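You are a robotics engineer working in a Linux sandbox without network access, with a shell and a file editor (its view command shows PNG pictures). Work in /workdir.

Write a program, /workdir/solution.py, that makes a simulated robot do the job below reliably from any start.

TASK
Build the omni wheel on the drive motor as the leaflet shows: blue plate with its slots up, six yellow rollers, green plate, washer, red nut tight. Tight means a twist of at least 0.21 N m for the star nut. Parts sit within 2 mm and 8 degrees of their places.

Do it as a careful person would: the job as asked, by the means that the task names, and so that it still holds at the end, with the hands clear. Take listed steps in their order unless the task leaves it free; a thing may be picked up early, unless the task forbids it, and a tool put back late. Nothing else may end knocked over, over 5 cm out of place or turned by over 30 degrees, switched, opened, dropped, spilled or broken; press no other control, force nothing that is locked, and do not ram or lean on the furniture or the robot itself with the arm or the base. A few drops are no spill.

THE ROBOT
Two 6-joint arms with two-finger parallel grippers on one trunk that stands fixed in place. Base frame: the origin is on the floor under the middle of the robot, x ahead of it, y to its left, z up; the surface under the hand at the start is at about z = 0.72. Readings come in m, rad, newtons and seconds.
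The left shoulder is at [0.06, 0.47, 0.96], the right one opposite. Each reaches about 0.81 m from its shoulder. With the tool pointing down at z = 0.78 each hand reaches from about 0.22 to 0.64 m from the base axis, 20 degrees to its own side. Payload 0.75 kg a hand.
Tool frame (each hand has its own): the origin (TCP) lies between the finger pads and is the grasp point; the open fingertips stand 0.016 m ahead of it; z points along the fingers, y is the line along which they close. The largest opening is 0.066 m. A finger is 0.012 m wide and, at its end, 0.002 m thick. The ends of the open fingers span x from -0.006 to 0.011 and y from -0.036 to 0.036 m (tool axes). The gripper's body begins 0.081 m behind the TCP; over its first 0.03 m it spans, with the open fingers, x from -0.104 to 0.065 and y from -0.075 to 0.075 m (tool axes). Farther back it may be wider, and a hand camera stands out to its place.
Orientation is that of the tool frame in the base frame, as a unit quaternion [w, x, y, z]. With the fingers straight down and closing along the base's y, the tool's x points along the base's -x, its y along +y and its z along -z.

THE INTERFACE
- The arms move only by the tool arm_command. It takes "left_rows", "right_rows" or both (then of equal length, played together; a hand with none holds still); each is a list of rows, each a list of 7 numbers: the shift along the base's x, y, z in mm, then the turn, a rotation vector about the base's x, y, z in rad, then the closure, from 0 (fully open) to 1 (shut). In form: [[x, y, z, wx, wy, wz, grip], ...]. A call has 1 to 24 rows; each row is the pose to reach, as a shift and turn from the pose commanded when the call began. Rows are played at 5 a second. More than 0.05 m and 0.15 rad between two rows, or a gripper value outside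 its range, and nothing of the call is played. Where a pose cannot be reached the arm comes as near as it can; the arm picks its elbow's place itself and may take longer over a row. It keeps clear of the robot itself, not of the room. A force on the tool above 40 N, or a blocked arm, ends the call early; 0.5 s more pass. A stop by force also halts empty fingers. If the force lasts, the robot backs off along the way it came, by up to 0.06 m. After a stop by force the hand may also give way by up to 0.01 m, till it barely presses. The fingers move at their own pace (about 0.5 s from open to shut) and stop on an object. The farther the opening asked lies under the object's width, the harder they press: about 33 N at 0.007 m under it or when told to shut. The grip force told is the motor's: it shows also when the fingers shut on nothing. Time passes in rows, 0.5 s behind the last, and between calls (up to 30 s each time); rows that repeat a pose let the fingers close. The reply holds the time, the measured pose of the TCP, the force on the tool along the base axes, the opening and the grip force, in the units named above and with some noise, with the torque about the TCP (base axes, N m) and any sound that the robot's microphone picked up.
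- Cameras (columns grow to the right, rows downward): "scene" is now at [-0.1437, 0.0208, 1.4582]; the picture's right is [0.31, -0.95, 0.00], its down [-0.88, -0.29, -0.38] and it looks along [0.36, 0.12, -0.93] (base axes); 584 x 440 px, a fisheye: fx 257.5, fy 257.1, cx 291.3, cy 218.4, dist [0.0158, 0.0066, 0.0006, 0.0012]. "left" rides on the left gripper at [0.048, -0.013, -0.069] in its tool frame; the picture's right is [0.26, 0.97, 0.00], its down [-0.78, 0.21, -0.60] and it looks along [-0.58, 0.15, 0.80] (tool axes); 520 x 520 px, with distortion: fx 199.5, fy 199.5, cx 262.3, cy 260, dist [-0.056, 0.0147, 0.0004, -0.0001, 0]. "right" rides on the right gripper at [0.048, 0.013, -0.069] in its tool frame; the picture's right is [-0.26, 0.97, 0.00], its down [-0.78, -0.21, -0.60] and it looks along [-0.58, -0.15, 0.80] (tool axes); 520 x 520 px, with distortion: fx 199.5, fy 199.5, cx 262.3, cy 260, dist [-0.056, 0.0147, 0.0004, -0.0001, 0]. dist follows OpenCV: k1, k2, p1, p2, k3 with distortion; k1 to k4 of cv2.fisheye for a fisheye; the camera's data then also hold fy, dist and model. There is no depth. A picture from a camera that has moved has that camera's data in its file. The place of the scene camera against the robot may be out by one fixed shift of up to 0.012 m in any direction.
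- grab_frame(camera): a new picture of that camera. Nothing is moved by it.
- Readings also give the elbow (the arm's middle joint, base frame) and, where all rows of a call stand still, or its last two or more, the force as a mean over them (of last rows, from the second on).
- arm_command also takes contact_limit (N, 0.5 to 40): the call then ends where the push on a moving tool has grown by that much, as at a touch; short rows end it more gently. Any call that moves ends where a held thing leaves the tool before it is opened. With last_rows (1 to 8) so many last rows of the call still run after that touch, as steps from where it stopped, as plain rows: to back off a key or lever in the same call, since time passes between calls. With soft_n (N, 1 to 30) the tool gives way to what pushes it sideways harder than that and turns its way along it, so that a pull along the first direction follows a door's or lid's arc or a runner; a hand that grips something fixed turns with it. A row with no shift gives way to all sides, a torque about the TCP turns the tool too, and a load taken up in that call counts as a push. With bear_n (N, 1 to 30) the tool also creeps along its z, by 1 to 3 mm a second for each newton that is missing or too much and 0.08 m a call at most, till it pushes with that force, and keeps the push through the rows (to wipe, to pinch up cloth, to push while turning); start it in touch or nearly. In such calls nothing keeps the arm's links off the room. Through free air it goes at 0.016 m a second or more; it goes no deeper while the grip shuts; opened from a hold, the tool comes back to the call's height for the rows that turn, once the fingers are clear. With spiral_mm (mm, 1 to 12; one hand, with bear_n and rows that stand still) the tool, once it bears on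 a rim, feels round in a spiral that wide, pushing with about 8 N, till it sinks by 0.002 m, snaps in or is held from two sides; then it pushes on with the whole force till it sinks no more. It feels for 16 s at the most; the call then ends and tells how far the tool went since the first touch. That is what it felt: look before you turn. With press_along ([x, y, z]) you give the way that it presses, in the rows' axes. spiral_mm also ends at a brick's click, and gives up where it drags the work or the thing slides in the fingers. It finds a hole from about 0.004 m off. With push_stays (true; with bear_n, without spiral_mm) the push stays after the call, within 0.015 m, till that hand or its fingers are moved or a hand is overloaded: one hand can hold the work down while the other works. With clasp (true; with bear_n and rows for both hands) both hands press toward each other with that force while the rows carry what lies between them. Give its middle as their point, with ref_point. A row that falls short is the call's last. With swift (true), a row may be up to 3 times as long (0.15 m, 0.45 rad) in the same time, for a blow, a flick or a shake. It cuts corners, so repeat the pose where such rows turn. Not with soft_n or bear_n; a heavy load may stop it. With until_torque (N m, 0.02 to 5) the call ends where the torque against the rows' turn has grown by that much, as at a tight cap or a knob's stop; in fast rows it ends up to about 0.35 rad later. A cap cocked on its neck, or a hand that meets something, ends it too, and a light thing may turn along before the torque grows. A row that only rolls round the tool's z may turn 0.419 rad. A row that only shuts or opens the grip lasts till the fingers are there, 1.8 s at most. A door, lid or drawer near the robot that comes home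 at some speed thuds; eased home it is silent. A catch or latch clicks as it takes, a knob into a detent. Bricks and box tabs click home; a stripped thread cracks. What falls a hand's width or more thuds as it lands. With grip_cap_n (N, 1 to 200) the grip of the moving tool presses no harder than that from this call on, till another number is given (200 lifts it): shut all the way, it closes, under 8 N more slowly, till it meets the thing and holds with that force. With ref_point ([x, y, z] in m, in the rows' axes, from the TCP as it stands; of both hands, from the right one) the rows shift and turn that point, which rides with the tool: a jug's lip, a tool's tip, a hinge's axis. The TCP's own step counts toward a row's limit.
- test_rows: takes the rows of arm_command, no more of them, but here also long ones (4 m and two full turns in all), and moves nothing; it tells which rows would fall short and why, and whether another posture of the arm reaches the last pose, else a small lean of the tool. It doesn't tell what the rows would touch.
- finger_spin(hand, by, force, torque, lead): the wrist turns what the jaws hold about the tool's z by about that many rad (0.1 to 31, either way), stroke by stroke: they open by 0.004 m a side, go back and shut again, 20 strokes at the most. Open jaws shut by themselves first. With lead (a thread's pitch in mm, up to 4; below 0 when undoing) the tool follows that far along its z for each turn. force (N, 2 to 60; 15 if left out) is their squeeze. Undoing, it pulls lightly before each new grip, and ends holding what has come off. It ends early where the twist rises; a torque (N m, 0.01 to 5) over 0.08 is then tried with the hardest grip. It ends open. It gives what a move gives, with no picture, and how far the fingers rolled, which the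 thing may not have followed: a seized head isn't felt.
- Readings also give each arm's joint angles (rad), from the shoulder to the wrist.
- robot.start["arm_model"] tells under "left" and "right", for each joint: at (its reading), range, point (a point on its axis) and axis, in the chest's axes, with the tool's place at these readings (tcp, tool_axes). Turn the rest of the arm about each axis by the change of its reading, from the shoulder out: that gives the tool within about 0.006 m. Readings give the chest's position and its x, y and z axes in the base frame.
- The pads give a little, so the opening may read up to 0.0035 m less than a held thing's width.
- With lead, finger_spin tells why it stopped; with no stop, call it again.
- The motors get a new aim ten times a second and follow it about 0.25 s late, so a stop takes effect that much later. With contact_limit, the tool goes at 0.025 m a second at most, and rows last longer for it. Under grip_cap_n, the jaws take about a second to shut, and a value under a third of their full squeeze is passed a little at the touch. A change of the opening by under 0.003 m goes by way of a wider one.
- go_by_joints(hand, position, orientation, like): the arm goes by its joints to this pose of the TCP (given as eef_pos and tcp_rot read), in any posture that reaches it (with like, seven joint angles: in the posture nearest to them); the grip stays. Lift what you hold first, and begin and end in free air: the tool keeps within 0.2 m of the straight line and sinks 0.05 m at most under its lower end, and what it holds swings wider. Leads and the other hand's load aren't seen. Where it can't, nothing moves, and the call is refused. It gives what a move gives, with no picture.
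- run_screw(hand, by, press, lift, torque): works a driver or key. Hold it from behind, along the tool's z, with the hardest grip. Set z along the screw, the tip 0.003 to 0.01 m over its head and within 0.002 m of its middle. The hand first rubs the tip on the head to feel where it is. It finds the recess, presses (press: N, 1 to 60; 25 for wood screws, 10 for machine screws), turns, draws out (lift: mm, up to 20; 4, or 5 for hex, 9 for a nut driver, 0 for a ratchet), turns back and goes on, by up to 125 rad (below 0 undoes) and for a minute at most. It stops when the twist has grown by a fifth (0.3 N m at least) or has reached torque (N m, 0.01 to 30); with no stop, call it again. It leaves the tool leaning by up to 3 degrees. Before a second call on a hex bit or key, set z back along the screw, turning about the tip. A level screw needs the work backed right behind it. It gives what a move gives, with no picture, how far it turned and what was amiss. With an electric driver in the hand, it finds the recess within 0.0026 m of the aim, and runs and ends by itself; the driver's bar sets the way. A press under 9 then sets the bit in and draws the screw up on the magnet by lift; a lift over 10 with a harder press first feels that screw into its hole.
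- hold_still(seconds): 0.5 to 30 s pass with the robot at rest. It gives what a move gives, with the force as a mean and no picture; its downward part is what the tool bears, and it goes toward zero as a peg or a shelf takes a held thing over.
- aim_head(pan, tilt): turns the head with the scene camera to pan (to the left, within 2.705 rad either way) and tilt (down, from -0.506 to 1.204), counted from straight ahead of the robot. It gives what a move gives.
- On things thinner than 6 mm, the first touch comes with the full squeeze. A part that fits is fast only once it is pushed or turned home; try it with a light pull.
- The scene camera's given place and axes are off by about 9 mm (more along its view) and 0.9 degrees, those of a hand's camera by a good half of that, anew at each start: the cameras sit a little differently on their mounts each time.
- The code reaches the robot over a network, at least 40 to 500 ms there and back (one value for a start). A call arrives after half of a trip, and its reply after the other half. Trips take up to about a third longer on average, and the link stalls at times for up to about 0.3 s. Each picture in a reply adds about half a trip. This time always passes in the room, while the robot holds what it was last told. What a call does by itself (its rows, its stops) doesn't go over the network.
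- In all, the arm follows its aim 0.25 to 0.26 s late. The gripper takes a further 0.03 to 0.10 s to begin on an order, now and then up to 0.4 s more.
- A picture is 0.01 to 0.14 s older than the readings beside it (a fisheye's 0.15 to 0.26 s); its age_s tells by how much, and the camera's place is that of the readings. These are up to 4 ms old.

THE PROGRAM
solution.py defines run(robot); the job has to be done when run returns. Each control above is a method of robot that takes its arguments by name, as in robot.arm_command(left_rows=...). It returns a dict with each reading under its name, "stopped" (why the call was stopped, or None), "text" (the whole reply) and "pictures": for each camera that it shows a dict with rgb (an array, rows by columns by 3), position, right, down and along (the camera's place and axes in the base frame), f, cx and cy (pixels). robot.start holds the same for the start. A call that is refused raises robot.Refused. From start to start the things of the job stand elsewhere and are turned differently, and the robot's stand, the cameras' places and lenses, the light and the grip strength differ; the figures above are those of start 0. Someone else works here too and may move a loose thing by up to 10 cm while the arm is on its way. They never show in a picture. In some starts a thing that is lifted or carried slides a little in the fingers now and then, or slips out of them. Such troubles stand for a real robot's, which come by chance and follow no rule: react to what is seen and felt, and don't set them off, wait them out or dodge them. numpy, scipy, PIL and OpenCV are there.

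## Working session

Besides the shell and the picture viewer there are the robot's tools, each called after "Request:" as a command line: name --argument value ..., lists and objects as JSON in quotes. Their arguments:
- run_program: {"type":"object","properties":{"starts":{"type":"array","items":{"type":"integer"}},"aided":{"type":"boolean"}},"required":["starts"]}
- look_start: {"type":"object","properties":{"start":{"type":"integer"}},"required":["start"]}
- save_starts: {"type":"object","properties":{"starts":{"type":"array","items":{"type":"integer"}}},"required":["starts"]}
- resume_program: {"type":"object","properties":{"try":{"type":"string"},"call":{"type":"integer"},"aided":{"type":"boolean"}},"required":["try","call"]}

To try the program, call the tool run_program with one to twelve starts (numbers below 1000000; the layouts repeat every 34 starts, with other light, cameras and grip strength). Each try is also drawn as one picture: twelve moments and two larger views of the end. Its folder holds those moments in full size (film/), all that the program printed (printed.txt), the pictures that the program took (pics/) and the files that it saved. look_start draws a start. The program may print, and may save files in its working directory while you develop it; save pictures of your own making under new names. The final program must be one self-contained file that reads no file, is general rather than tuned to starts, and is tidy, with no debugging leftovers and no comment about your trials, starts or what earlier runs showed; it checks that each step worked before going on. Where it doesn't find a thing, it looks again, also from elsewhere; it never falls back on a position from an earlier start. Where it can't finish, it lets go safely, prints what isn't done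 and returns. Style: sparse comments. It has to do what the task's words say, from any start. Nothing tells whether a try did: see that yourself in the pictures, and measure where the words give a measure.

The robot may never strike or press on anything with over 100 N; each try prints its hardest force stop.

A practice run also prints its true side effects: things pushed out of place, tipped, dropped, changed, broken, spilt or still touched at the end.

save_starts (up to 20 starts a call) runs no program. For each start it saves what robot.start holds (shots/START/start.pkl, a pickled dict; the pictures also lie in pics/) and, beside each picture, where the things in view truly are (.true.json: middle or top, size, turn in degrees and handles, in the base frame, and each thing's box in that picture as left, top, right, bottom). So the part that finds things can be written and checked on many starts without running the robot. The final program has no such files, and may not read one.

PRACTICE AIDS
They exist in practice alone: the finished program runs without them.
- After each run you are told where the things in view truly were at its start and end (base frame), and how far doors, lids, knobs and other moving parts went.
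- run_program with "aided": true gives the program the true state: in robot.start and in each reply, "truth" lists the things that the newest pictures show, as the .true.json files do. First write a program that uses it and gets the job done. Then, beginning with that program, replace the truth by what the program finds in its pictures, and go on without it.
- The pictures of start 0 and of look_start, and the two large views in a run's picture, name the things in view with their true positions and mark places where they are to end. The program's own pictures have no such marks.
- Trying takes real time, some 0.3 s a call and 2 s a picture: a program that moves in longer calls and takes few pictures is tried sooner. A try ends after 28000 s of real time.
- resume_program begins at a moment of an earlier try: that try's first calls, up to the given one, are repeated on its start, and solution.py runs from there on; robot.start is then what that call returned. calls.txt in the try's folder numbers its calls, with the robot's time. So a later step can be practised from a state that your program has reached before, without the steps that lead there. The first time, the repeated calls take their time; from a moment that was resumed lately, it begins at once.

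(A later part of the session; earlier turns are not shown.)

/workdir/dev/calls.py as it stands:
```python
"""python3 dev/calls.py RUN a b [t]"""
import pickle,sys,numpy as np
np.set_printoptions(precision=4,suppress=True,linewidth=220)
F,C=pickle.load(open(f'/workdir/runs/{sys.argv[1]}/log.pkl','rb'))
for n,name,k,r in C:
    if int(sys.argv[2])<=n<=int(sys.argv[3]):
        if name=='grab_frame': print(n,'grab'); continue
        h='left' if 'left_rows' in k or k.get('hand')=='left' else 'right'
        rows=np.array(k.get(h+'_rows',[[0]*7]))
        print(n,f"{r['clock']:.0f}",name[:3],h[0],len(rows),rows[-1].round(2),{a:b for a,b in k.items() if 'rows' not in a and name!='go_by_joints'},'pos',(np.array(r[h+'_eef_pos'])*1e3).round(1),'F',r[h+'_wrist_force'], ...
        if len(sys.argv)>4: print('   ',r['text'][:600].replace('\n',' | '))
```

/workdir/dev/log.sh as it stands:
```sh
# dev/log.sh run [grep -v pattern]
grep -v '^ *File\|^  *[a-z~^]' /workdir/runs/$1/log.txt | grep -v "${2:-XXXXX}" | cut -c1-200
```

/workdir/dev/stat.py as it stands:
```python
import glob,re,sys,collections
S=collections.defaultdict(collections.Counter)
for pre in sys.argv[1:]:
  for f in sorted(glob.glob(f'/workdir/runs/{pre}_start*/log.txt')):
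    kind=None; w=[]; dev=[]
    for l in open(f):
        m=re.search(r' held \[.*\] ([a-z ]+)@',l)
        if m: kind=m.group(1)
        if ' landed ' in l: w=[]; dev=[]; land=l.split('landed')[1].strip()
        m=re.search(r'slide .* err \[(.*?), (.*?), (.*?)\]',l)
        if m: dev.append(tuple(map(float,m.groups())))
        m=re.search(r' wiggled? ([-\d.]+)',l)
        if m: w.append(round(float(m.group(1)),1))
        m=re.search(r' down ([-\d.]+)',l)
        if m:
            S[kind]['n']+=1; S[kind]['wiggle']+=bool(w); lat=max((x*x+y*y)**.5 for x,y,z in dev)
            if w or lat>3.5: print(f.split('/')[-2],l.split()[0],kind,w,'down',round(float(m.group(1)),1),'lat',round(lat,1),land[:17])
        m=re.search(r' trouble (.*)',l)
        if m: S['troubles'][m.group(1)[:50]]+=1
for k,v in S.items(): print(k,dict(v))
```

View /workdir/runs/029_start111/film.png

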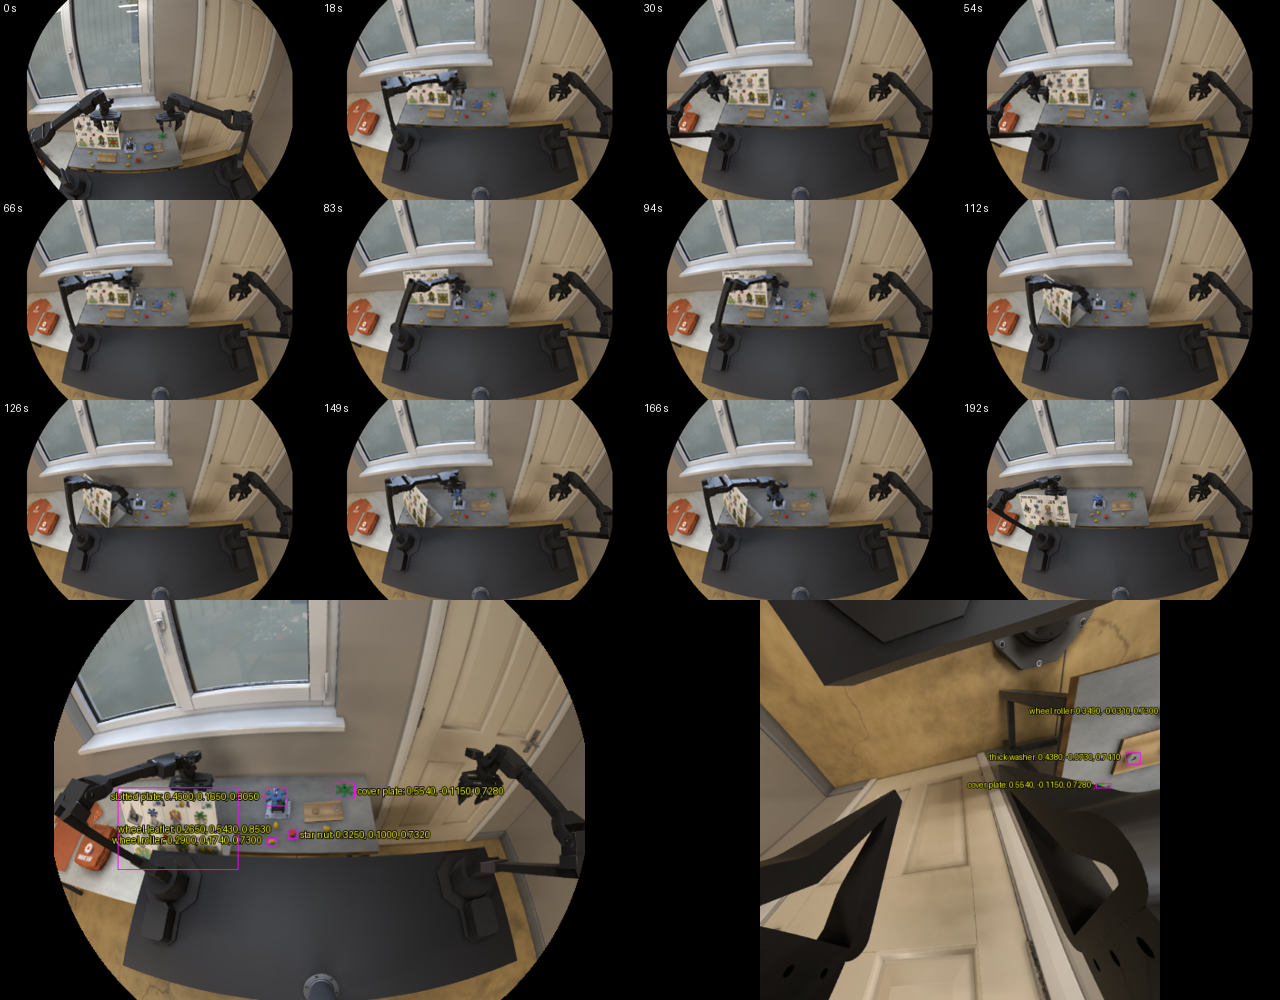

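```bash
cd /workdir; sh dev/log.sh 029_start111 "fit#\|checkpoint\|gate\|slide" | awk '$1<=30 || $1>=88' | cut -c1-170; python3 dev/calls.py 029_start111 92 108 | cut -c1-250
```

```text
   2     3   follow l err [1.5, 1.6, 1.0, 0.2, -0.5, 0.2] half [4.0, 10.5, 8.0, 3.0, 1.5, 3.0] bend 2.03
   4     7   follow r err [-0.8, 0.5, 2.0, 0.0, -0.1, -0.3] half [4.0, 10.5, 8.0, 3.0, 1.5, 3.0] bend 2.03
   7    12   follow l err [-2.3, -2.0, -1.7, -0.3, -0.0, 0.2] half [4.0, 10.5, 8.0, 3.0, 1.5, 3.0] bend 1.33
   9    18   follow l err [1.9, 2.2, 1.1, 0.3, -0.1, -0.1] half [3.6, 10.1, 9.3, 2.8, 1.6, 3.1] bend 1.45
  11    25   follow l err [1.7, 0.2, 0.2, 0.1, -0.2, 0.2] half [3.9, 10.3, 9.3, 2.9, 1.9, 3.6] bend 1.17
  13    30   follow l err [-1.0, 3.0, 1.0, 0.4, -0.5, 0.2] half [3.1, 10.2, 9.4, 3.0, 1.9, 3.9] bend 2.04
  14    36   follow r err [-4.0, 0.8, 0.8, -0.2, -0.2, 0.6] half [4.0, 10.5, 8.0, 3.0, 1.5, 3.0] bend 0.87
  16    40   follow r err [5.8, -3.1, 0.5, 0.3, 0.1, -0.7] half [3.6, 12.1, 9.4, 3.0, 1.6, 3.0] bend 0.79
  18    45   follow r err [1.0, -0.2, 1.5, 0.1, -0.3, 0.2] half [3.8, 12.1, 9.4, 2.9, 1.6, 3.1] bend 0.78
  19    45 leads {'blue plate': 1, 'roller': 5, 'green plate': 1, 'nut': 1}
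  19    45 motor motor@[445.6, 170.5, 718.2] yaw 1.0 tilt 0.1 leaflet [0.5308 0.453 ] -1.175348190206617 2
  21    55   follow r err [0.1, 0.1, 3.3, -0.1, -0.2, -0.1] half [3.9, 12.2, 9.3, 2.2, 1.6, 3.6] bend 2.03
  22    59   follow l err [0.1, 0.2, -0.3, -0.1, 0.1, 0.1] half [3.5, 7.0, 9.3, 3.1, 1.9, 4.2] bend 1.41
  23    59 spotted blue plate@[428.2, 15.1, 739.3] yaw -15.3 tilt 0.3 | err [-4.8, 5.1, -2.7] yaw 0.7 tilt 0
  23    59 spotted roller@[537.4, 167.7, 728.1] yaw 60.7 tilt 0.5 | err [-6.6, 7.7, -1.9] yaw 4.7 tilt 0
  24    63   follow l err [1.4, 0.4, -0.3, 0.0, -0.2, -0.2] half [3.6, 6.8, 9.3, 3.1, 1.9, 4.2] bend 1.53
  25    63 shadow roller@[538.1, 167.7, 727.6] yaw 60.8 tilt 0.6 | err [-5.9, 7.7, -2.4] yaw 4.8 tilt 0 4.4 inf
  25    63 plan left roller@[538.1, 167.7, 727.6] yaw 60.8 tilt 0.6 | err [-5.9, 7.7, -2.4] yaw 4.8 tilt 0 1 aside
  27    71   follow l err [0.3, -0.0, 1.7, -0.2, -0.3, 0.1] half [3.8, 6.6, 9.4, 1.7, 2.0, 4.3] bend 0.96
  28    71 seen roller@[537.1, 166.5, 728.5] yaw 57.3 tilt 0.3 | err [-6.9, 6.5, -1.5] yaw 1.3 tilt 0
  29    73   follow l err [-0.9, -0.2, -2.3, 0.1, 0.2, -0.0] half [3.7, 6.8, 9.7, 1.5, 2.0, 4.5] bend 0.96
  89   154 landed [0.3, -0.1, 0.8, -0.0, 0.3, 0.7]
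  92   159 down -0.3883622832123734
  94   162   follow l err [0.0, 0.2, -2.7, 0.3, 0.3, 0.2] half [3.8, 10.7, 7.9, 2.2, 1.8, 5.2] bend 1.40
  96   163 sits [-0.3, 0.5, -0.3, -0.2, 1.1, 0.2] blue plate@[441.8, 171.7, 803.9] yaw 31.2 tilt 1.0 | err [-8.2, 6.7, -1.1] yaw 1.2 tilt 0
  97   166   follow l err [-0.8, -1.4, -0.8, -0.2, 0.2, -0.1] half [3.8, 10.7, 7.9, 2.2, 1.8, 5.2] bend 1.53
  98   166 spotted nut@[317.6, 104.8, 730.8] yaw 19.5 tilt 0.2 | err [-7.4, 4.8, -1.2] yaw 1.5 tilt 0
  98   166 spotted roller@[354.4, 172.4, 728.3] yaw 12.5 tilt 0.1 | err [-7.6, 6.4, -1.7] yaw 1.5 tilt 0
  98   166 spotted roller@[281.2, 179.0, 728.7] yaw -79.9 tilt 0.2 | err [-8.8, 5.0, -1.3] yaw 1.1 tilt 0
  99   171   follow l err [0.5, 1.5, 0.9, -0.1, 0.0, 0.1] half [3.5, 11.2, 8.0, 2.2, 2.0, 5.1] bend 1.92
 101   174   follow l err [0.2, 0.2, 0.8, 0.2, -0.5, 0.2] half [2.7, 11.4, 8.1, 2.0, 2.2, 5.1] bend 2.03
 102   178   follow r err [0.8, 3.5, 0.9, -0.2, -0.2, -0.2] half [4.1, 9.3, 11.8, 2.2, 2.5, 3.9] bend 1.18
 103   178 spotted green plate@[547.1, -110.0, 729.7] yaw 26.0 tilt 0.3 | err [-6.9, 5.0, 1.7] yaw 1.0 tilt 0
 103   178 spotted roller@[343.3, -27.9, 728.5] yaw -97.4 tilt 0.0 | err [-5.7, 3.1, -1.5] yaw 1.6 tilt 0
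 104   183   follow r err [-3.3, -0.3, -3.2, 0.3, -0.1, 0.1] half [3.3, 8.1, 9.2, 1.9, 2.0, 3.0] bend 2.05
 105   186 STOPPED stopped in row 7 (left hand): the force on the tool passed its limit at 57 N (the readings are from after the stop); the commanded pose is now the meas
 105   186 choose [[3.0, 2.8, 2.6, 2.7, 2.8, 3.2], [4.5, 4.3, 4.1, 4.1, 4.2, 4.6], [2.7, 2.5, 2.3, 2.3, 2.4, 2.8], [3.3, 3.1, 2.9, 3.0, 3.1, 3.5]]
 105   186 plan left roller@[333.4, 219.9, 729.4] yaw -58.8 tilt 0.7 | err [43.4, 45.9, -0.6] yaw 22.2 tilt 0 0 4
 108   191 STOPPED stopped in row 6 (left hand): the force on the tool passed its limit at 55 N (the readings are from after the stop); the commanded pose is now the meas
 108   191 Traceback (most recent call last):
<run_path>.Hopeless: a hand keeps running into something

92 159 arm l 4 [ -0.77  -0.24 -10.06   0.     0.     0.     1.  ] {} pos [448.8 163.  819.4] F [1.5, -1.3, 4.7] T [0.03, 0.08, -0.02] open 0.045 20.9 
93 160 arm l 2 [0.   0.   0.   0.   0.   0.   0.24] {} pos [447.8 163.3 818. ] F [2.0, -0.5, 2.0] T [0.05, 0.11, -0.04] open 0.0497 0.0 
94 162 arm l 8 [ 4.8  -2.51 69.91 -0.03 -0.03 -0.01  0.24] {} pos [447.4 163.1 870. ] F [-0.4, 1.0, -3.6] T [0.01, -0.05, 0.06] open 0.0497 0.1 
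95 163 arm l 2 [0. 0. 0. 0. 0. 0. 0.] {} pos [447.1 162.1 870.8] F [-0.1, -0.4, -4.3] T [0.0, -0.03, 0.06] open 0.0656 0.0 
96 grab
97 166 arm l 10 [-88.1    0.69 -25.11   0.11   0.21  -0.81   0.  ] {} pos [363.7 160.5 854.4] F [5.2, -5.3, -2.2] T [-0.04, -0.1, 0.1] open 0.0656 0.1 
98 grab
99 171 arm l 14 [ 36.37 346.89 -11.96   0.01   0.02   0.91   0.  ] {} pos [400.9 504.6 855.1] F [0.0, -0.7, 1.5] T [0.03, 0.05, -0.05] open 0.0656 0.1 
100 grab
101 174 arm l 9 [-132.04  -35.04  148.91    0.03    0.03   -0.14    0.  ] {} pos [ 270.1  470.3 1000.9] F [5.0, 1.6, 1.9] T [-0.06, -0.07, -0.1] open 0.0656 0.0 
102 178 arm r 19 [  78.68  433.4  -147.58    0.04   -0.11    0.97    0.  ] {} pos [345.  -40.7 850.6] F [-2.5, -4.9, 1.1] T [-0.06, 0.08, -0.01] open 0.066 0.1 
103 grab
104 183 arm r 19 [ -80.78 -432.98  141.81   -0.03    0.12   -0.96    0.  ] {} pos [ 266.7 -470.2  996.8] F [3.2, -1.4, 1.0] T [0.02, -0.07, 0.04] open 0.066 0.1 
105 186 arm l 8 [  12.49  -18.57 -151.88   -0.03   -0.01   -0.04    0.  ] {} pos [301.9 458.2 911.8] F [0.7, 0.6, 5.5] T [-0.3, 0.51, -0.44] open 0.0656 0.1 stopped in row 7 (left hand): the force on the tool passed i
106 189 arm l 2 [0.   0.   0.   0.   0.   0.   0.58] {} pos [300.6 457.6 913.2] F [0.1, -0.8, 2.3] T [-0.05, 0.26, -0.19] open 0.0276 0.0 
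107 190 go_ l 1 [0 0 0 0 0 0 0] {} pos [300.4 457.5 913.2] F [-1.8, 0.0, 4.1] T [0.02, 0.24, -0.01] open 0.0276 0.0 
108 191 arm l 13 [  34.87 -251.81 -129.34   -0.01   -0.15    0.63    0.58] {} pos [349.4 421.4 910.8] F [5.3, -1.4, -1.0] T [-0.02, -0.06, 0.03] open 0.0276 0.0 stopped in row 6 (left hand): the force on the tool passed i
```

```bash
cd /workdir && ls && ls runs | tail -15 && python3 dev/stat.py 029
```

```text
__pycache__
dev
pics
runs
shots
solution.py
src
src_019
src_020
src_022
src_023
src_027
src_029
start0
tmp
027_start97
027_start98
028_start98
029_start104
029_start111
029_start113
029_start115
029_start116
029_start122
029_start123
029_start125
029_start126
029_start132
029_start134
029_start135
029_start104 146 roller [5.7, -2.8] down -2.8 lat 0.8 [0.4, 0.5, 0.6, -
029_start104 177 roller [5.1, -0.1] down -0.1 lat 1.4 [-0.0, -0.5, -0.8
029_start104 340 green plate [12.9, 4.9] down 1.1 lat 0.4 [-0.0, -0.5, -1.0
029_start113 70 blue plate [23.3, 16.4] down 0.9 lat 0.8 [-0.4, -0.0, -0.1
029_start113 312 roller [2.3, 1.0] down 1.0 lat 2.1 [-0.1, 0.4, 1.3, 
029_start113 414 nut [6.0, 0.9] down 0.9 lat 1.9 [-0.5, -0.0, -0.0
029_start115 301 green plate [12.6, 5.7] down 0.6 lat 0.5 [0.2, 0.6, 0.3, -
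029_start115 361 nut [4.6, -0.0] down -0.1 lat 0.5 [0.1, 0.3, 0.8, 0
029_start116 116 roller [3.4, 0.5] down 0.5 lat 2.3 [-0.0, -0.4, 0.2,
029_start116 169 roller [5.6, -1.6] down -1.6 lat 1.8 [-0.5, -0.5, -0.8
029_start116 257 roller [2.1, -1.5] down -1.5 lat 0.7 [-0.2, 0.0, 0.8, 
029_start122 70 blue plate [24.1, 16.9, 3.7, 1.0] down 1.0 lat 3.0 [-0.3, -0.4, -1.2
029_start122 357 green plate [13.8, 5.9] down 0.6 lat 1.5 [0.2, -0.1, 0.2, 
029_start123 147 roller [4.9, 0.6] down 0.6 lat 2.6 [-0.6, 0.3, -0.5,
029_start123 500 green plate [12.6, 4.9] down 0.2 lat 0.5 [0.4, -0.0, 1.2, 
029_start123 566 nut [4.1, -0.4] down -0.4 lat 0.9 [0.2, 0.2, -0.1, 
029_start125 167 roller [6.1, 1.7] down 0.9 lat 3.1 [0.2, -0.3, -0.2,
029_start125 386 green plate [12.8, 12.5] down 1.0 lat 2.2 [0.6, 0.3, 0.3, 0
029_start126 52 blue plate [21.5, 15.2] down -0.6 lat 0.8 [-0.3, 0.3, 1.2, 
029_start132 85 blue plate [23.0, 15.0] down 0.8 lat 0.4 [-0.2, 0.2, -0.1,
029_start132 161 roller [4.7, -0.8] down -0.8 lat 1.8 [-0.2, 0.5, 0.1, 
029_start135 520 nut [4.4, 0.8] down 0.5 lat 2.0 [0.3, -0.1, 0.7, 
blue plate {'n': 12, 'wiggle': 4}
roller {'n': 82, 'wiggle': 9}
troubles {"the roller doesn't go down": 2, 'the roller has to be gripped anew': 7, 'the arm is held up': 3, 'stopped in row 8 (left hand): the arm was blocked ': 1, 'stopped in row 6 (left hand): the force on the too': 1, 'stopped in row 6 (left hand): the arm was blocked ': 1, 'out of reach': 16, 'the roller is no longer where it was': 9, "the roller can't be gripped that way": 5, "the arm doesn't come to its aim": 1, 'the nut has to be gripped anew': 1, 'stopped in row 12 (right hand): the arm was blocke': 1, 'stopped in row 24 (right hand): the held thing lef': 1}
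green plate {'n': 10, 'wiggle': 5}
washer {'n': 10, 'wiggle': 0}
nut {'n': 12, 'wiggle': 4}
```

```bash
cd /workdir && cat src/k_job.py
```

```text
# ---------------------------------------------------------------- the job

HOVER = 38 * MM
RELAY = 25.0
# The twist that counts as tight, with some to spare for the noise of the readings.
FIRM = 0.33
WHEEL = Shape([lathe([(46, 77), (46, 98), (16, 107)], 12)], 1.0)
WHEEL_ROOM = Shape([lathe([(56, 66), (56, 112), (22, 145)], 12)], 1.0)
ORDER = (BLUE, ROLLER, GREEN, WASHER, NUT)


class Seat:
    """A place for a part: the pose T on a base thing, or in the base frame.

    Heights count in mm from there. The part touches nothing above the first of the stages, at the others
    the robot feels whether it still follows, and it may stop short by slack. The fingers stay above floor."""

    def __init__(self, kind, base, T, stages, slack=1.6, floor=-100, twins=None):
        self.kind, self.base, self.T, self.twins = kind, base, T, twins or kind.twins
        self.stages, self.slack, self.floor = np.array(stages) * MM, slack * MM, floor * MM
        self.hover = self.stages[0] + 29 * MM
        self.part, self.tries = None, 0

    def place(self):
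        return self.base.T @ self.T if self.base else self.T

    def tool(self, grip, up=0.0):
        """The tool's pose, grip being that in the part's frame."""
        place = self.place()
        T = place @ grip
        lowest = apply(T, TIP)[2] - TIP_HALF * abs(T[2, 0]) - 0.015 * abs(T[2, 1])
        return shifted(T, max(up, place[2, 3] + self.floor + 0.6 * MM - lowest) * UP)

    def holds(self, thing):
        d = min((gap(self.place() @ twin, thing.T) for twin in self.twins), key=lambda d: np.linalg.norm(d[3:]))
        L("sits", mmdeg(d), thing)
        wide, tilt = (3 * MM, 0.15) if self.kind is ROLLER else (2.2 * MM, 0.11)
        return (np.linalg.norm(d[:2]) < wide and d[2] < self.slack + 0.5 * MM
                and np.linalg.norm(d[3:5]) < tilt and abs(d[5]) < 0.3)


class Bench:
    """The table with all that is known to be on it, and the ways of getting about and looking."""

    def __init__(self, robot):
        self.robot = robot
        self.arms = [Arm(robot, name) for name in HANDS]
        self.gauge = Gauge(self.arms)
        self.motor = self.active = self.clear = self.head_view = None
        self.beside = pose(-BESIDE_LEAFLET)
        self.head_shift = np.zeros(3)
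        self.margin = 0.025
        self.loose, self.seats, self.leads = [], [], defaultdict(list)
        self.missing = False

    def room(self):
        return pose(np.r_[self.motor.T[:2, 3], TABLE], rz(heading(self.motor.T[:3, 0])))

    def leaflet(self):
        return self.room() @ self.beside

    def obstacles(self, *without):
        things = [(t.kind.shape, t.T) for t in self.gauge.things if not t.holder and t not in without]
        return [(WALL, self.room()), (DECK, pose()), (STAND, self.leaflet())] + things

    def hand(self, arm, margin=0.0):
        load = (arm.held.kind, arm.held.T) if arm.held else ()
        return Hand(arm.opening, margin + self.margin + 6 * MM * min(arm.knocks, 2), *load)

    @staticmethod
    def home(arm):
        return arm.chain.ik(pose((0.27, arm.chain.shoulder[1], 1.0), facing(0)))

    def travel(self, arm, q):
        if self.active is not arm:
            self.park()
        self.active = arm
        router = Router(arm.true, arm.q, q, self.hand(arm), self.obstacles())
        way, pace = router.plain(), 0.04
        if way is None:
            way, pace = router.winding(), 0.01
        if way is None:
            raise Trouble("there is no clear way")
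        self.clear = None
        arm.follow([s for a, b in zip(way, way[1:]) for s in arm.divide(a, b, pace)], settle=2)
        self.clear = arm.tool()[2, 3]

    def park(self):
        if self.active:
            self.travel(self.active, self.home(self.active))
        self.active = None

    def nearest(self, p):
        return min(self.arms, key=lambda arm: max(np.linalg.norm((p - arm.true.shoulder)[:2]), 0.55)
                   - 0.02 * (arm is self.active))

    def picture(self, arm):
        return self.gauge.take(arm, self.robot.grab_frame(camera=arm.name)["pictures"][arm.name])

    def look_at(self, arm, p, distance=0.11, swing=0.0):
        """A picture of the point p, taken about that far from the fingers."""
        toward = heading(p - arm.true.shoulder)
        for yaws, farther in (([swing], 0), ([swing / 2], 0), ([0, -0.5, 0.5], 0), ([0, -0.5, 0.5], 0.04), ([0], 0.1)):
            turns = [facing(toward + yaw, lean) for yaw in yaws for lean in np.arange(0, 1.01, 0.125)]
            poses = [pose(p - R[:, 2] * (distance + farther), R) for R in turns]
            _, i = easiest(arm, poses, self.hand(arm, 0.01), self.obstacles(), most_lean=1.05)
            if i is not None:
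                self.travel(arm, arm.angles(poses[i]))
                return self.picture(arm)
        raise Trouble("a place is out of sight")

    def head_picture(self):
        self.park()
        self.head_view = View(self.robot.grab_frame(camera="scene")["pictures"]["scene"])
        self.head_view.T = shifted(self.head_view.T, self.head_shift)
        return self.head_view

    def survey(self):
        """Finds the leaflet and the motor beside it, roughly."""
        for pan, tilt in ((0, 0.9), (0.25, 0.8), (-0.25, 1.0)):
            self.robot.aim_head(pan=pan, tilt=tilt)
            leaflet, score = find_leaflet(self.head_picture())
            if score > 0.3:
                break
        else:
            raise Hopeless("the leaflet and the motor are not in sight")
        self.correct_head((TABLE - leaflet[2, 3]) * UP)
        self.motor = Thing(MOTOR, pose(find_motor(self.head_view, shifted(leaflet, self.head_shift))))
        self.gauge.expect(self.motor, [16, 16, 2, 2, 2, 15])

    def correct_head(self, shift):
        self.head_shift = self.head_shift + shift
        self.head_view.T = shifted(self.head_view.T, shift)

    def note_leads(self, strength=0.45):
        """Notes where parts seem to lie in the head's last picture."""
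        covers = [(STAND_ROOM, self.leaflet()), (WHEEL_ROOM, self.room())]
        for kind in (BLUE, ROLLER, GREEN, NUT):
            self.leads[kind] = sightings(self.head_view, kind, self.room(), covers, strength)
        L("leads", {kind.name: len(p) for kind, p in self.leads.items()})

    def tune(self, arm):
        """Learns an arm's errors from looks at the motor and at its own fingers.

        Gives the pictures that show the motor, posed in the motor's frame, or none if that didn't work."""
        shots, views = [self.gauge.take(arm, self.robot.start["pictures"][arm.name])], []
        for distance, swing in ((0.15, 0.0), (0.11, 0.8), (0.11, -0.8), (0.2, 0.4), (0.2, -0.4), (0.13, 0.0)):
            guess = self.motor.T
            try:
                view = self.look_at(arm, guess[:3, 3] + 0.06 * UP, distance, swing)
            except Trouble:
                continue
            shots.append(view)
            if self.gauge.measure(view, self.motor, 0.66, askew=True):
                views.append((view, inv(self.motor.T) @ view.T))
                self.correct_head((self.motor.T - guess)[:3, 3] * [1, 1, 0])
            if len(views) > 2 and self.gauge.find_fingers(shots, 0.93):
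                break
        else:
            if len(views) < 2 or not self.gauge.find_fingers(shots, 0.75):
                return []
        for view, T in views:
            view.T = T
        return [view for view, _ in views]

    def retune(self):
        for arm in sorted(self.arms, key=lambda arm: arm is not self.active):
            self.gauge.distrust(arm)
            arm.jaws(arm.WIDE)
            self.tune(arm)

    def begin(self):
        for arm in self.arms:
            arm.pin(arm.q + [0, -0.15, 0.12, 0, 0.03, 0])
            arm.follow(arm.divide(arm.q, self.home(arm), 0.045), False)
        self.survey()
        views = {arm: self.tune(arm) for arm in self.arms}
        self.arms = [arm for arm in self.arms if views[arm]]
        if not self.arms:
            raise Hopeless("the motor can't be made out")
        self.beside = place_leaflet(sum(views.values(), []), self.beside)
        self.margin = 0.0
        self.note_leads()
        L("motor", self.motor, "leaflet", self.leaflet()[:2, 3], heading(self.leaflet()[:3, 0]) / DEG, len(self.arms))

    def drop(self, thing):
        self.gauge.forget(thing)
        self.loose = [t for t in self.loose if t is not thing]
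        for seat in self.seats:
            if seat.part is thing:
                seat.part = None

    def lose(self, thing):
        """Gives a thing up as missing; it will be looked for around where it was."""
        p = thing.place()[:3, 3]
        self.drop(thing)
        self.leads[thing.kind].insert(0, np.r_[p[:2], TABLE + 0.01])
        self.missing |= np.linalg.norm((p - self.motor.T[:3, 3])[:2]) < 0.07

    def lying(self, kind):
        return [t for t in self.loose if t.kind is kind]

    def knows(self, kind, p):
        return any(np.linalg.norm((t.T[:3, 3] - p)[:2]) < 0.02 for t in self.lying(kind))

    def overlaps(self, thing):
        others = [t for t in self.gauge.things if t is not thing and not t.holder]
        return any(np.linalg.norm((t.T - thing.T)[:3, 3]) < min(t.kind.radius, thing.kind.radius)
                   for t in others if t.kind is thing.kind or not self.aloft(t))

    @staticmethod
    def aloft(thing):
        return thing.T[2, 3] > TABLE + 0.05

    def spot(self, view, wanted, tumbled=False):
        """Takes in the loose parts that a hand's picture shows well; the wanted kind may lie tilted."""
        for thing in self.loose:
            if self.gauge.in_sight(view, thing) > 0.7 and not self.gauge.track(view, thing):
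                self.drop(thing)
        for kind in (BLUE, GREEN, NUT, ROLLER, WASHER):
            covers = [(view.fingers, view.arm.tool()), (STAND_ROOM, self.leaflet())] + self.obstacles()[3:]
            covers += [(WHEEL_ROOM, self.room())] * any(seat.part for seat in self.seats)
            if kind is not WASHER:
                points = sightings(view, kind, self.room(), covers)
            elif wanted in (BLUE, WASHER):
                points = washer_sightings(view, self.room(), covers)
            else:
                continue
            for p in points:
                if kind is ROLLER or not self.lying(kind):
                    self.identify(view, kind, p, tumbled and kind is wanted)

    def identify(self, view, kind, p, tumbled):
        sight = p - view.T[:3, 3]
        thing = Thing(kind, pose(p + (kind.rest - kind.height / 2) * UP))
        if np.linalg.norm(sight) > 0.33 or self.overlaps(thing):
            return
        lean = 150 if tumbled else 120 if kind is ROLLER else 30
        self.gauge.expect(thing, [3, 3, 3, lean, lean, 200], (0.025 if tumbled else 0.011) * sight / sight[2])
        share = 0.65 if kind.colour or self.aloft(thing) else 0.8
        found = (self.gauge.measure(view, thing, share, turns=kind.tumbles if tumbled else kind.turns)
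                 and self.gauge.in_sight(view, thing, 0) > 0.45 and not self.overlaps(thing))
        if found and kind is WASHER:
            found = is_washer(view, inv(view.T) @ thing.T, 0.4) and not is_wooden(view, thing.T)
        if found:
            self.gauge.level(thing)
            self.loose.append(thing)
            L("spotted", thing)
        else:
            self.gauge.forget(thing)

    def inspect(self, p, kind, distance=0.12, swing=0.0, tumbled=False):
        arm = self.nearest(p)
        arm.jaws(arm.WIDE)
        with suppress(Trouble):
            self.spot(self.look_at(arm, p, distance, swing), kind, tumbled)

    def look_at_wheel(self, swing):
        p = self.motor.T[:3, 3] + HUB_TOP * UP
        arm = self.nearest(p)
        arm.jaws(arm.WIDE)
        view = self.look_at(arm, p, 0.075, swing)
        self.gauge.measure(view, self.motor, 0.45)
        return view

    def scan(self, seats):
        """Looks for a missing part on these seats and elsewhere on the wheel."""
        kind = seats[0].kind
        places = [seat.place()[:3, 3] + (kind.height / 2 - kind.rest) * UP for seat in seats]
        for swing in (0.7, -0.7, 0):
            if any(map(self.aloft, self.lying(kind))):
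                break
            view = self.look_at_wheel(swing)
            for p, tumbled in product(places, (False, True)):
                self.identify(view, kind, p, tumbled)
            covers = [(view.fingers, view.arm.tool()), (SHAFT, self.motor.T)]
            covers += [(kind.shape, t.T) for t in self.gauge.things if t.kind is kind]
            for p in wheel_sightings(view, kind, self.room(), covers):
                self.identify(view, kind, p, True)
        self.missing = False

    def follow_leads(self, kind, wanted, swings=(0.0,)):
        leads = self.leads[kind]
        while leads and len(self.lying(kind)) < wanted:
            p = leads.pop(0)
            for swing in swings:
                if not self.knows(kind, p):
                    self.inspect(p, kind, 0.12, swing, swing != 0)

    def search(self, seats):
        """Looks for loose parts for these seats, ever more widely as long as none is known."""
        kind, wanted = seats[0].kind, len(seats)
        if self.missing:
            self.scan(seats)
        self.follow_leads(kind, wanted)
        for strength in (0.45, 0.15):
            if not self.lying(kind) and kind.colour:
                self.head_picture()
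                self.note_leads(strength)
                self.follow_leads(kind, wanted, (0.0, 0.7, -0.7))
        sweep = [(0.09, -0.05), (-0.08, -0.06), (-0.08, 0.06), (0.09, 0.05)]
        sweep += [(x, y) for y in (-0.17, -0.3) for x in (-0.1, 0.09)] + [(-0.11, y) for y in (0.17, 0.31, 0.45)]
        for tumbled in (False, True):
            if tumbled and not self.lying(kind):
                self.scan(seats)
            for p in sweep:
                if self.lying(kind):
                    return
                self.inspect(apply(self.room(), (*p, 0)), kind, 0.16, 0.5 * tumbled, tumbled)
        if not self.lying(kind):
            raise Hopeless(f"no {kind.name} is to be seen")


class Job(Bench):
    def __init__(self, robot):
        super().__init__(robot)
        self.setbacks, self.blocked, self.trim, self.pinches = [], [], defaultdict(float), {}
        self.plan = None
        self.fails = 0
        self.tight = False

    # ------------------------------------------------------------ planning

    def taking(self, arm, thing, grip, wheel=False):
        """The strain of a grip on a thing, and the best pose of the tool for it in the thing's frame."""
        obstacles = self.obstacles(thing) + [(WHEEL, self.room())] * wheel
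        if grip is PINCH:
            room, T, self.pinches[arm, thing] = pinch(arm, thing.T, obstacles, HOVER, self.pinches.get((arm, thing)))
            L("pinch", arm.name, round(room / MM, 1), self.pinches[arm, thing])
            return (14 - room / MM, inv(thing.T) @ T) if room > -3 * MM else (np.inf, None)
        ways = [twin @ grip.T for twin in thing.kind.twins]
< truncated lines 332-559 >
...:
            self.gauge.track(view, seat.base)
        elif seat.base and seat.kind is GREEN:
            self.gauge.loosen(seat.base, [0.3, 0.3, 0.1, 5, 5, 20])
            self.gauge.measure(view, seat.base, 0.5)

    def set_aside(self, arm, seats):
        thing = arm.held
        seat, twin = self.stopover(arm, seats)
        self.blocked.append((seat.T[:3, 3], 0.0))
        self.lower(arm, seat, twin)
        self.blocked.pop()
        if not self.let_go(arm, seat):
            self.lose(thing)

    def enter(self, thing, seats):
        """Counts a part as built if it sits on one of the seats."""
        for seat in seats:
            if seat.part is None and np.linalg.norm((seat.place() - thing.T)[:3, 3]) < 0.012 and seat.holds(thing):
                seat.part = thing
                self.loose.remove(thing)
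                return True
        return False

    def put(self, arm, seat, twin):
        thing = arm.held
        self.lower(arm, seat, twin)
        seen = self.let_go(arm, seat)
        for swing in (0.8, -0.8):
            if seen and self.enter(thing, [seat]):
                return
            self.gauge.loosen(thing, [1, 1, 2, 40, 40, 40])
            view = self.look_at_wheel(swing)
            self.review_base(view, seat)
            seen |= self.gauge.track(view, thing)
            # A roller among others may show too little of its outline, but it was felt to go in.
            seen |= thing.kind is ROLLER and swing < 0 and bool(self.gauge.shows(view, thing))
        if not seen:
            self.lose(thing)
        if not (seen and self.enter(thing, [seat])):
            raise Trouble(f"the {thing.kind.name} doesn't sit right")

    def check_rollers(self, closely):
        """Makes sure that all rollers still lie in their slots, or that each lies right."""
        doubts = {seat: 0 for seat in self.seats if seat.kind is ROLLER}
        for swing in (0.7, -0.7, 0):
            if doubts:
                view = self.look_at_wheel(swing)
                self.review_base(view, next(iter(doubts)))
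            for seat in list(doubts):
                right = self.gauge.shows(view, seat.part)
                if right and closely:
                    right = seat.holds(seat.part) if self.gauge.track(view, seat.part) else None
                L("roller", self.seats.index(seat), right)
                if right:
                    del doubts[seat]
                elif right is not None:
                    doubts[seat] += 1
        amiss = [seat for seat, count in doubts.items() if count > 1]
        for seat in amiss:
            self.lose(seat.part)
        if amiss:
            raise Trouble("a roller has left its slots")

    def step(self, seats):
        """Takes one part a step nearer to one of these empty seats."""
        arm, kind = self.active, seats[0].kind
        if not (arm and arm.held):
            if kind is GREEN and not any(map(self.aloft, self.lying(kind))):
                self.check_rollers(seats[0].tries > 2)
            if kind is BLUE and seats[0].tries > 2 and not any(map(self.aloft, self.lying(kind))):
                self.retune()
            self.search(seats)
            if any(self.enter(thing, seats) for thing in self.lying(kind)):
                return
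            arm, thing, grip, self.plan = self.choose(self.lying(kind), seats)
            L("plan", arm.name, thing, (list(kind.grips) + [PINCH]).index(grip), seats.index(self.plan))
            self.fetch(arm, thing, grip)
            L("checkpoint", self)
        if arm.grip.final and self.fails % 4 < 3:
            for seat in sorted(seats, key=lambda s: s is not self.plan):
                _, twin = self.placing(arm, seat, arm.grip, inv(arm.held.T))
                if twin is not None:
                    return self.put(arm, seat, twin)
        self.set_aside(arm, seats)
        raise Trouble(f"the {kind.name} has to be gripped anew")

    def look_behind(self):
        """Finds the parts that lie close around the motor or behind it."""
        spots = [apply(self.room(), (0.085, y, 0)) for y in (-0.04, 0.04)]
        for p in sorted(spots, key=lambda p: self.nearest(p) is not self.active):
            self.inspect(p, BLUE, 0.14)

    def in_shadow(self, p):
        """Whether the wheel may be in the way of a hand that reaches for that point."""
        x, y, _ = apply(inv(self.room()), p)
        return x > -0.07 and abs(y) < 0.09 + 0.6 * max(x, 0)

    def clear_way(self):
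        """Sets aside one of the parts that would be hard to get at beside the wheel; says whether there was one."""
        arm = self.active
        if not (arm and arm.held):
            for kind in ORDER[1:]:
                leads = self.leads[kind]
                self.leads[kind] = [p for p in leads if not self.in_shadow(p)]
                for p in filter(self.in_shadow, leads):
                    if not self.knows(kind, p):
                        self.inspect(p, kind)
            hard = []
            for thing in self.loose:
                if thing.kind is not BLUE and self.in_shadow(thing.T[:3, 3]):
                    later, now = self.best_take(thing, True), self.best_take(thing)
                    L("shadow", thing, round(now[0], 1), round(later[0], 1))
                    if now[0] + 4 < later[0]:
                        hard.append((*now, thing))
            if not hard:
                return False
            _, arm, grip, thing = min(hard, key=lambda way: way[0])
            L("plan", arm.name, thing, (list(thing.kind.grips) + [PINCH]).index(grip), "aside")
            self.fetch(arm, thing, grip)
        plate = Thing(BLUE, self.seats_for(BLUE)[0].place())
        self.set_aside(arm, self.seats_for(arm.held.kind, plate))
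        return True

    def recover(self):
        """Gets the hand clear after a step that went wrong."""
        arm = self.active
        if arm is None:
            return
        arm.rest()
        if arm.held and arm.opening < arm.grip.width - 5 * MM:
            self.lose(arm.held)
            arm.held = None
        if not arm.held and arm.closure == 1:
            arm.jaws(arm.opening + 13 * MM)
        if self.clear and self.clear - arm.tool()[2, 3] > 8 * MM:
            arm.glide(pose(np.r_[arm.tool()[:2, 3], self.clear], arm.tool()[:3, :3]), free=False)

    def persist(self, action):
        """Repeats an action till it goes through."""
        for self.fails in range(14):
            try:
                if self.fails:
                    self.recover()
                L("checkpoint", self)
                return action()
            except (Trouble, self.robot.Refused) as trouble:
                L("trouble", trouble)
                reason = trouble
        raise Hopeless(reason)

    def seats_for(self, kind, plate=None):
        if kind is BLUE:
            return [Seat(kind, self.motor, pose(BLUE_TOP * UP, rz(SIXTH / 2)), (25.7, 18, 9, -0.5), 2)]
        if kind is ROLLER:
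            pocket = pose((POCKET, 0, -AXLE_DEPTH), rz(np.pi / 2))
            return [Seat(kind, plate, twin @ pocket, (12.5, 6, -0.3), floor=AXLE_DEPTH / MM) for twin in BLUE.twins]
        if kind is GREEN:
            return [Seat(kind, plate, pose(0.4 * MM * UP), (17.1, 10, 4, -0.7))]
        if kind is WASHER:
            return [Seat(kind, self.motor, pose(HUB_TOP * UP), (20.2, 12, 3), 7, floor=0)]
        return [Seat(kind, self.motor, pose(NUT_START * UP), (8, 1, -1.5), 2.5, twins=WASHER.twins)]

    def advance(self):
        """Does the next step of the leaflet."""
        for kind in ORDER:
            if all(seat.kind is not kind for seat in self.seats):
                self.seats += self.seats_for(kind, self.seats and self.seats[0].part)
            empty = [seat for seat in self.seats if seat.kind is kind and seat.part is None]
            if empty:
                return self.step(empty)
        self.tighten()

    # ------------------------------------------------------------ tightening

    def sweep(self, nut):
        """The arm and the grip for turning the nut, the yaw at which a stroke ends, and its greatest length."""
        best = (np.inf, None)
        for arm in self.arms:
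            yaws = heading(nut.T[:3, 3] - arm.true.shoulder) + np.arange(-9, 10) * 12 * DEG
            for grip in (grip for grip in NUT.grips if grip.final):
                strain = [easiest(arm, [pose(nut.T[:3, 3], rz(yaw)) @ grip.T], Hand(grip.opening),
                                  self.obstacles(nut), HOVER)[0] for yaw in yaws]
                for steps, extra in ((6, 3.0), (11, 0.0)):
                    worst = np.array([max(strain[i:i + steps + 1]) for i in range(len(yaws) - steps)])
                    total = worst.min() + extra + self.dislike(arm, grip, nut.T[:3, 3])
                    if total < best[0]:
                        best = (total, (arm, grip, yaws[worst.argmin()], steps * 12 * DEG))
        if best[1] is None:
            raise Hopeless("there is no room to turn the nut")
        L("strokes", best[0], best[1][0].name, NUT.grips.index(best[1][1]), best[1][2] / DEG, best[1][3] / DEG)
        return best[1]

    def about_nut(self, T, angle, sink=0.0):
        axis = pose(self.seats[-1].part.T[:3, 3])
        return axis @ pose(-sink * UP, rz(angle)) @ inv(axis) @ T

    def arc(self, arm, T, angle, pace, sink=0.0):
        """Joint angles that turn the tool about the nut's axis, from the pose T on."""
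        shares = np.linspace(0, 1, 2 + int(abs(angle) / pace))[1:]
        return [arm.angles(self.about_nut(T, angle * s, sink * s)) for s in shares]

    @staticmethod
    def twist(arm):
        return arm.reply[arm.name + "_ft_torque"][2]

    def firm_up(self, arm, angle, idle):
        """Turns on in small steps, feeling after each; says whether the twist has risen enough above the idle one."""
        if arm.adrift:
            arm.pin(arm.q)
        start, opening = arm.tool(), arm.opening
        aims, _ = arm.lead(self.arc(arm, start, -angle, 3 * DEG))
        done, count = 0, 3
        while done < len(aims):
            some = aims[done:done + count]
            arm.send(some + some[-1:] * 3)
            L("firm", round(gap(start, arm.tool())[5] / DEG, 1), self.twist(arm), arm.opening, arm.reply[arm.name + "_wrist_force"])
            rise = self.twist(arm) - idle
            if rise > FIRM or abs(arm.opening - opening) > 1.2 * MM:
                # A wider grip means that the fingers begin to ride up the lobes.
                return rise > 0.8 * FIRM
            done, count = done + count, 3 if done and rise < 0.15 else 1
        return False

    def tighten(self):
        nut, cover = self.seats[-1].part, self.seats[-3].part
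        arm, grip, end, room = self.sweep(nut)

        def length():
            return room - (end + room - heading(nut.T[:3, 0])) % SIXTH

        def start():
            return pose(nut.T[:3, 3], rz(end + length())) @ grip.T

        def height():
            return nut.T[2, 3] - cover.T[2, 3] - GREEN.height - WASHER.height

        self.setbacks.append((arm, grip, nut.T[:3, 3]))
        self.close_in(arm, nut, grip, lambda: inv(nut.T) @ start())
        heights, twists, met, askew = [], [0.12], False, 0
        while len(heights) < 90:
            heights.append(height())
            stalled = len(heights) > 5 and heights[-6] - height() < 0.6 * MM
            self.squeeze(arm, NUT, grip)
            before, wanted, firm = arm.tool(), length(), False
            if met or min(heights) < (1.5 if stalled else 0.9) * MM:
                met, firm = False, self.firm_up(arm, wanted, np.median(twists))
            else:
                sink = (4 if stalled else 1) * MM
                try:
                    arm.follow(self.arc(arm, before, -wanted, 0.11, sink), False, until_torque=0.3)
                    twists.append(self.twist(arm))
                    met = twists[-1] > np.median(twists) + 0.15
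                    firm = twists[-1] > np.median(twists) + 1.7 * FIRM
                except Interrupted:
                    met = True
            turned = gap(before, arm.tool())[5]
            L("stroke", len(heights), round(wanted / DEG), round(turned / DEG, 1), "height", round(height() / MM, 2), arm.opening,
              arm.reply[arm.name + "_ft_torque"], arm.reply[arm.name + "_wrist_force"], met, firm)
            if arm.opening < grip.width - 5 * MM:
                raise Trouble("the fingers have slipped off the nut")
            if firm and height() > 2 * MM:
                # Stiff so high up, the nut has gone on askew.
                askew += 1
                if askew > 3:
                    raise Hopeless("the nut binds before it is down")
                arm.follow(self.arc(arm, arm.tool(), room - wanted - turned, 0.11), False)
                turned, firm = gap(before, arm.tool())[5], False
            arm.jaws(grip.opening)
            nut.T = nudged(nut.T, np.array([0, 0, turned * PITCH / (2 * np.pi), 0, 0, turned]))
            if firm:
                self.tight = True
                return
            self.wind_back(arm, start())
            view = self.picture(arm)
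            self.gauge.measure(view, cover, 0.45)
            self.gauge.loosen(nut, [0.1, 0.1, 0.2, 3, 3, 60])
            if not self.gauge.measure(view, nut, 0.45):
                raise Trouble("the nut can't be made out")
            L("miss", mmdeg(gap(arm.tool(), start())), nut)
            if abs(gap(arm.tool(), start())[5]) > 0.08:
                self.wind_back(arm, start())
            for _ in range(2):
                if np.linalg.norm(apply(start(), TIP) - apply(arm.tool(), TIP)) > 1.2 * MM:
                    arm.slide(apply(start(), TIP), TIP, 0.1, False)
            if len(heights) % 6 == 5:
                L("checkpoint", self)
        raise Hopeless("the nut doesn't come tight")

    def wind_back(self, arm, T):
        """Swings the open fingers round the nut to the pose T."""
        angle = gap(arm.tool(), T)[5]
        arm.follow(self.arc(arm, self.about_nut(T, -angle), angle, 0.13), False)

    # ------------------------------------------------------------ the whole

    def assemble(self):
        for _ in range(8):
            if self.seats or not self.persist(self.clear_way):
                break
        for _ in range(30):
            if not self.tight:
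                self.persist(self.advance)

    def build(self):
        self.begin()
        self.look_behind()
        self.assemble()

    def withdraw(self):
        """Sets down what is held and takes the hands clear."""
        self.recover()
        if self.active and self.active.held:
            self.set_aside(self.active, [])
        self.park()

    def undone(self):
        built = [seat.kind for seat in self.seats if seat.part]
        lacking = [kind for kind in ORDER if built.count(kind) < (6 if kind is ROLLER else 1)]
        return ", ".join([kind.name + "s" * (kind is ROLLER) for kind in lacking] + ["tightening"])
```

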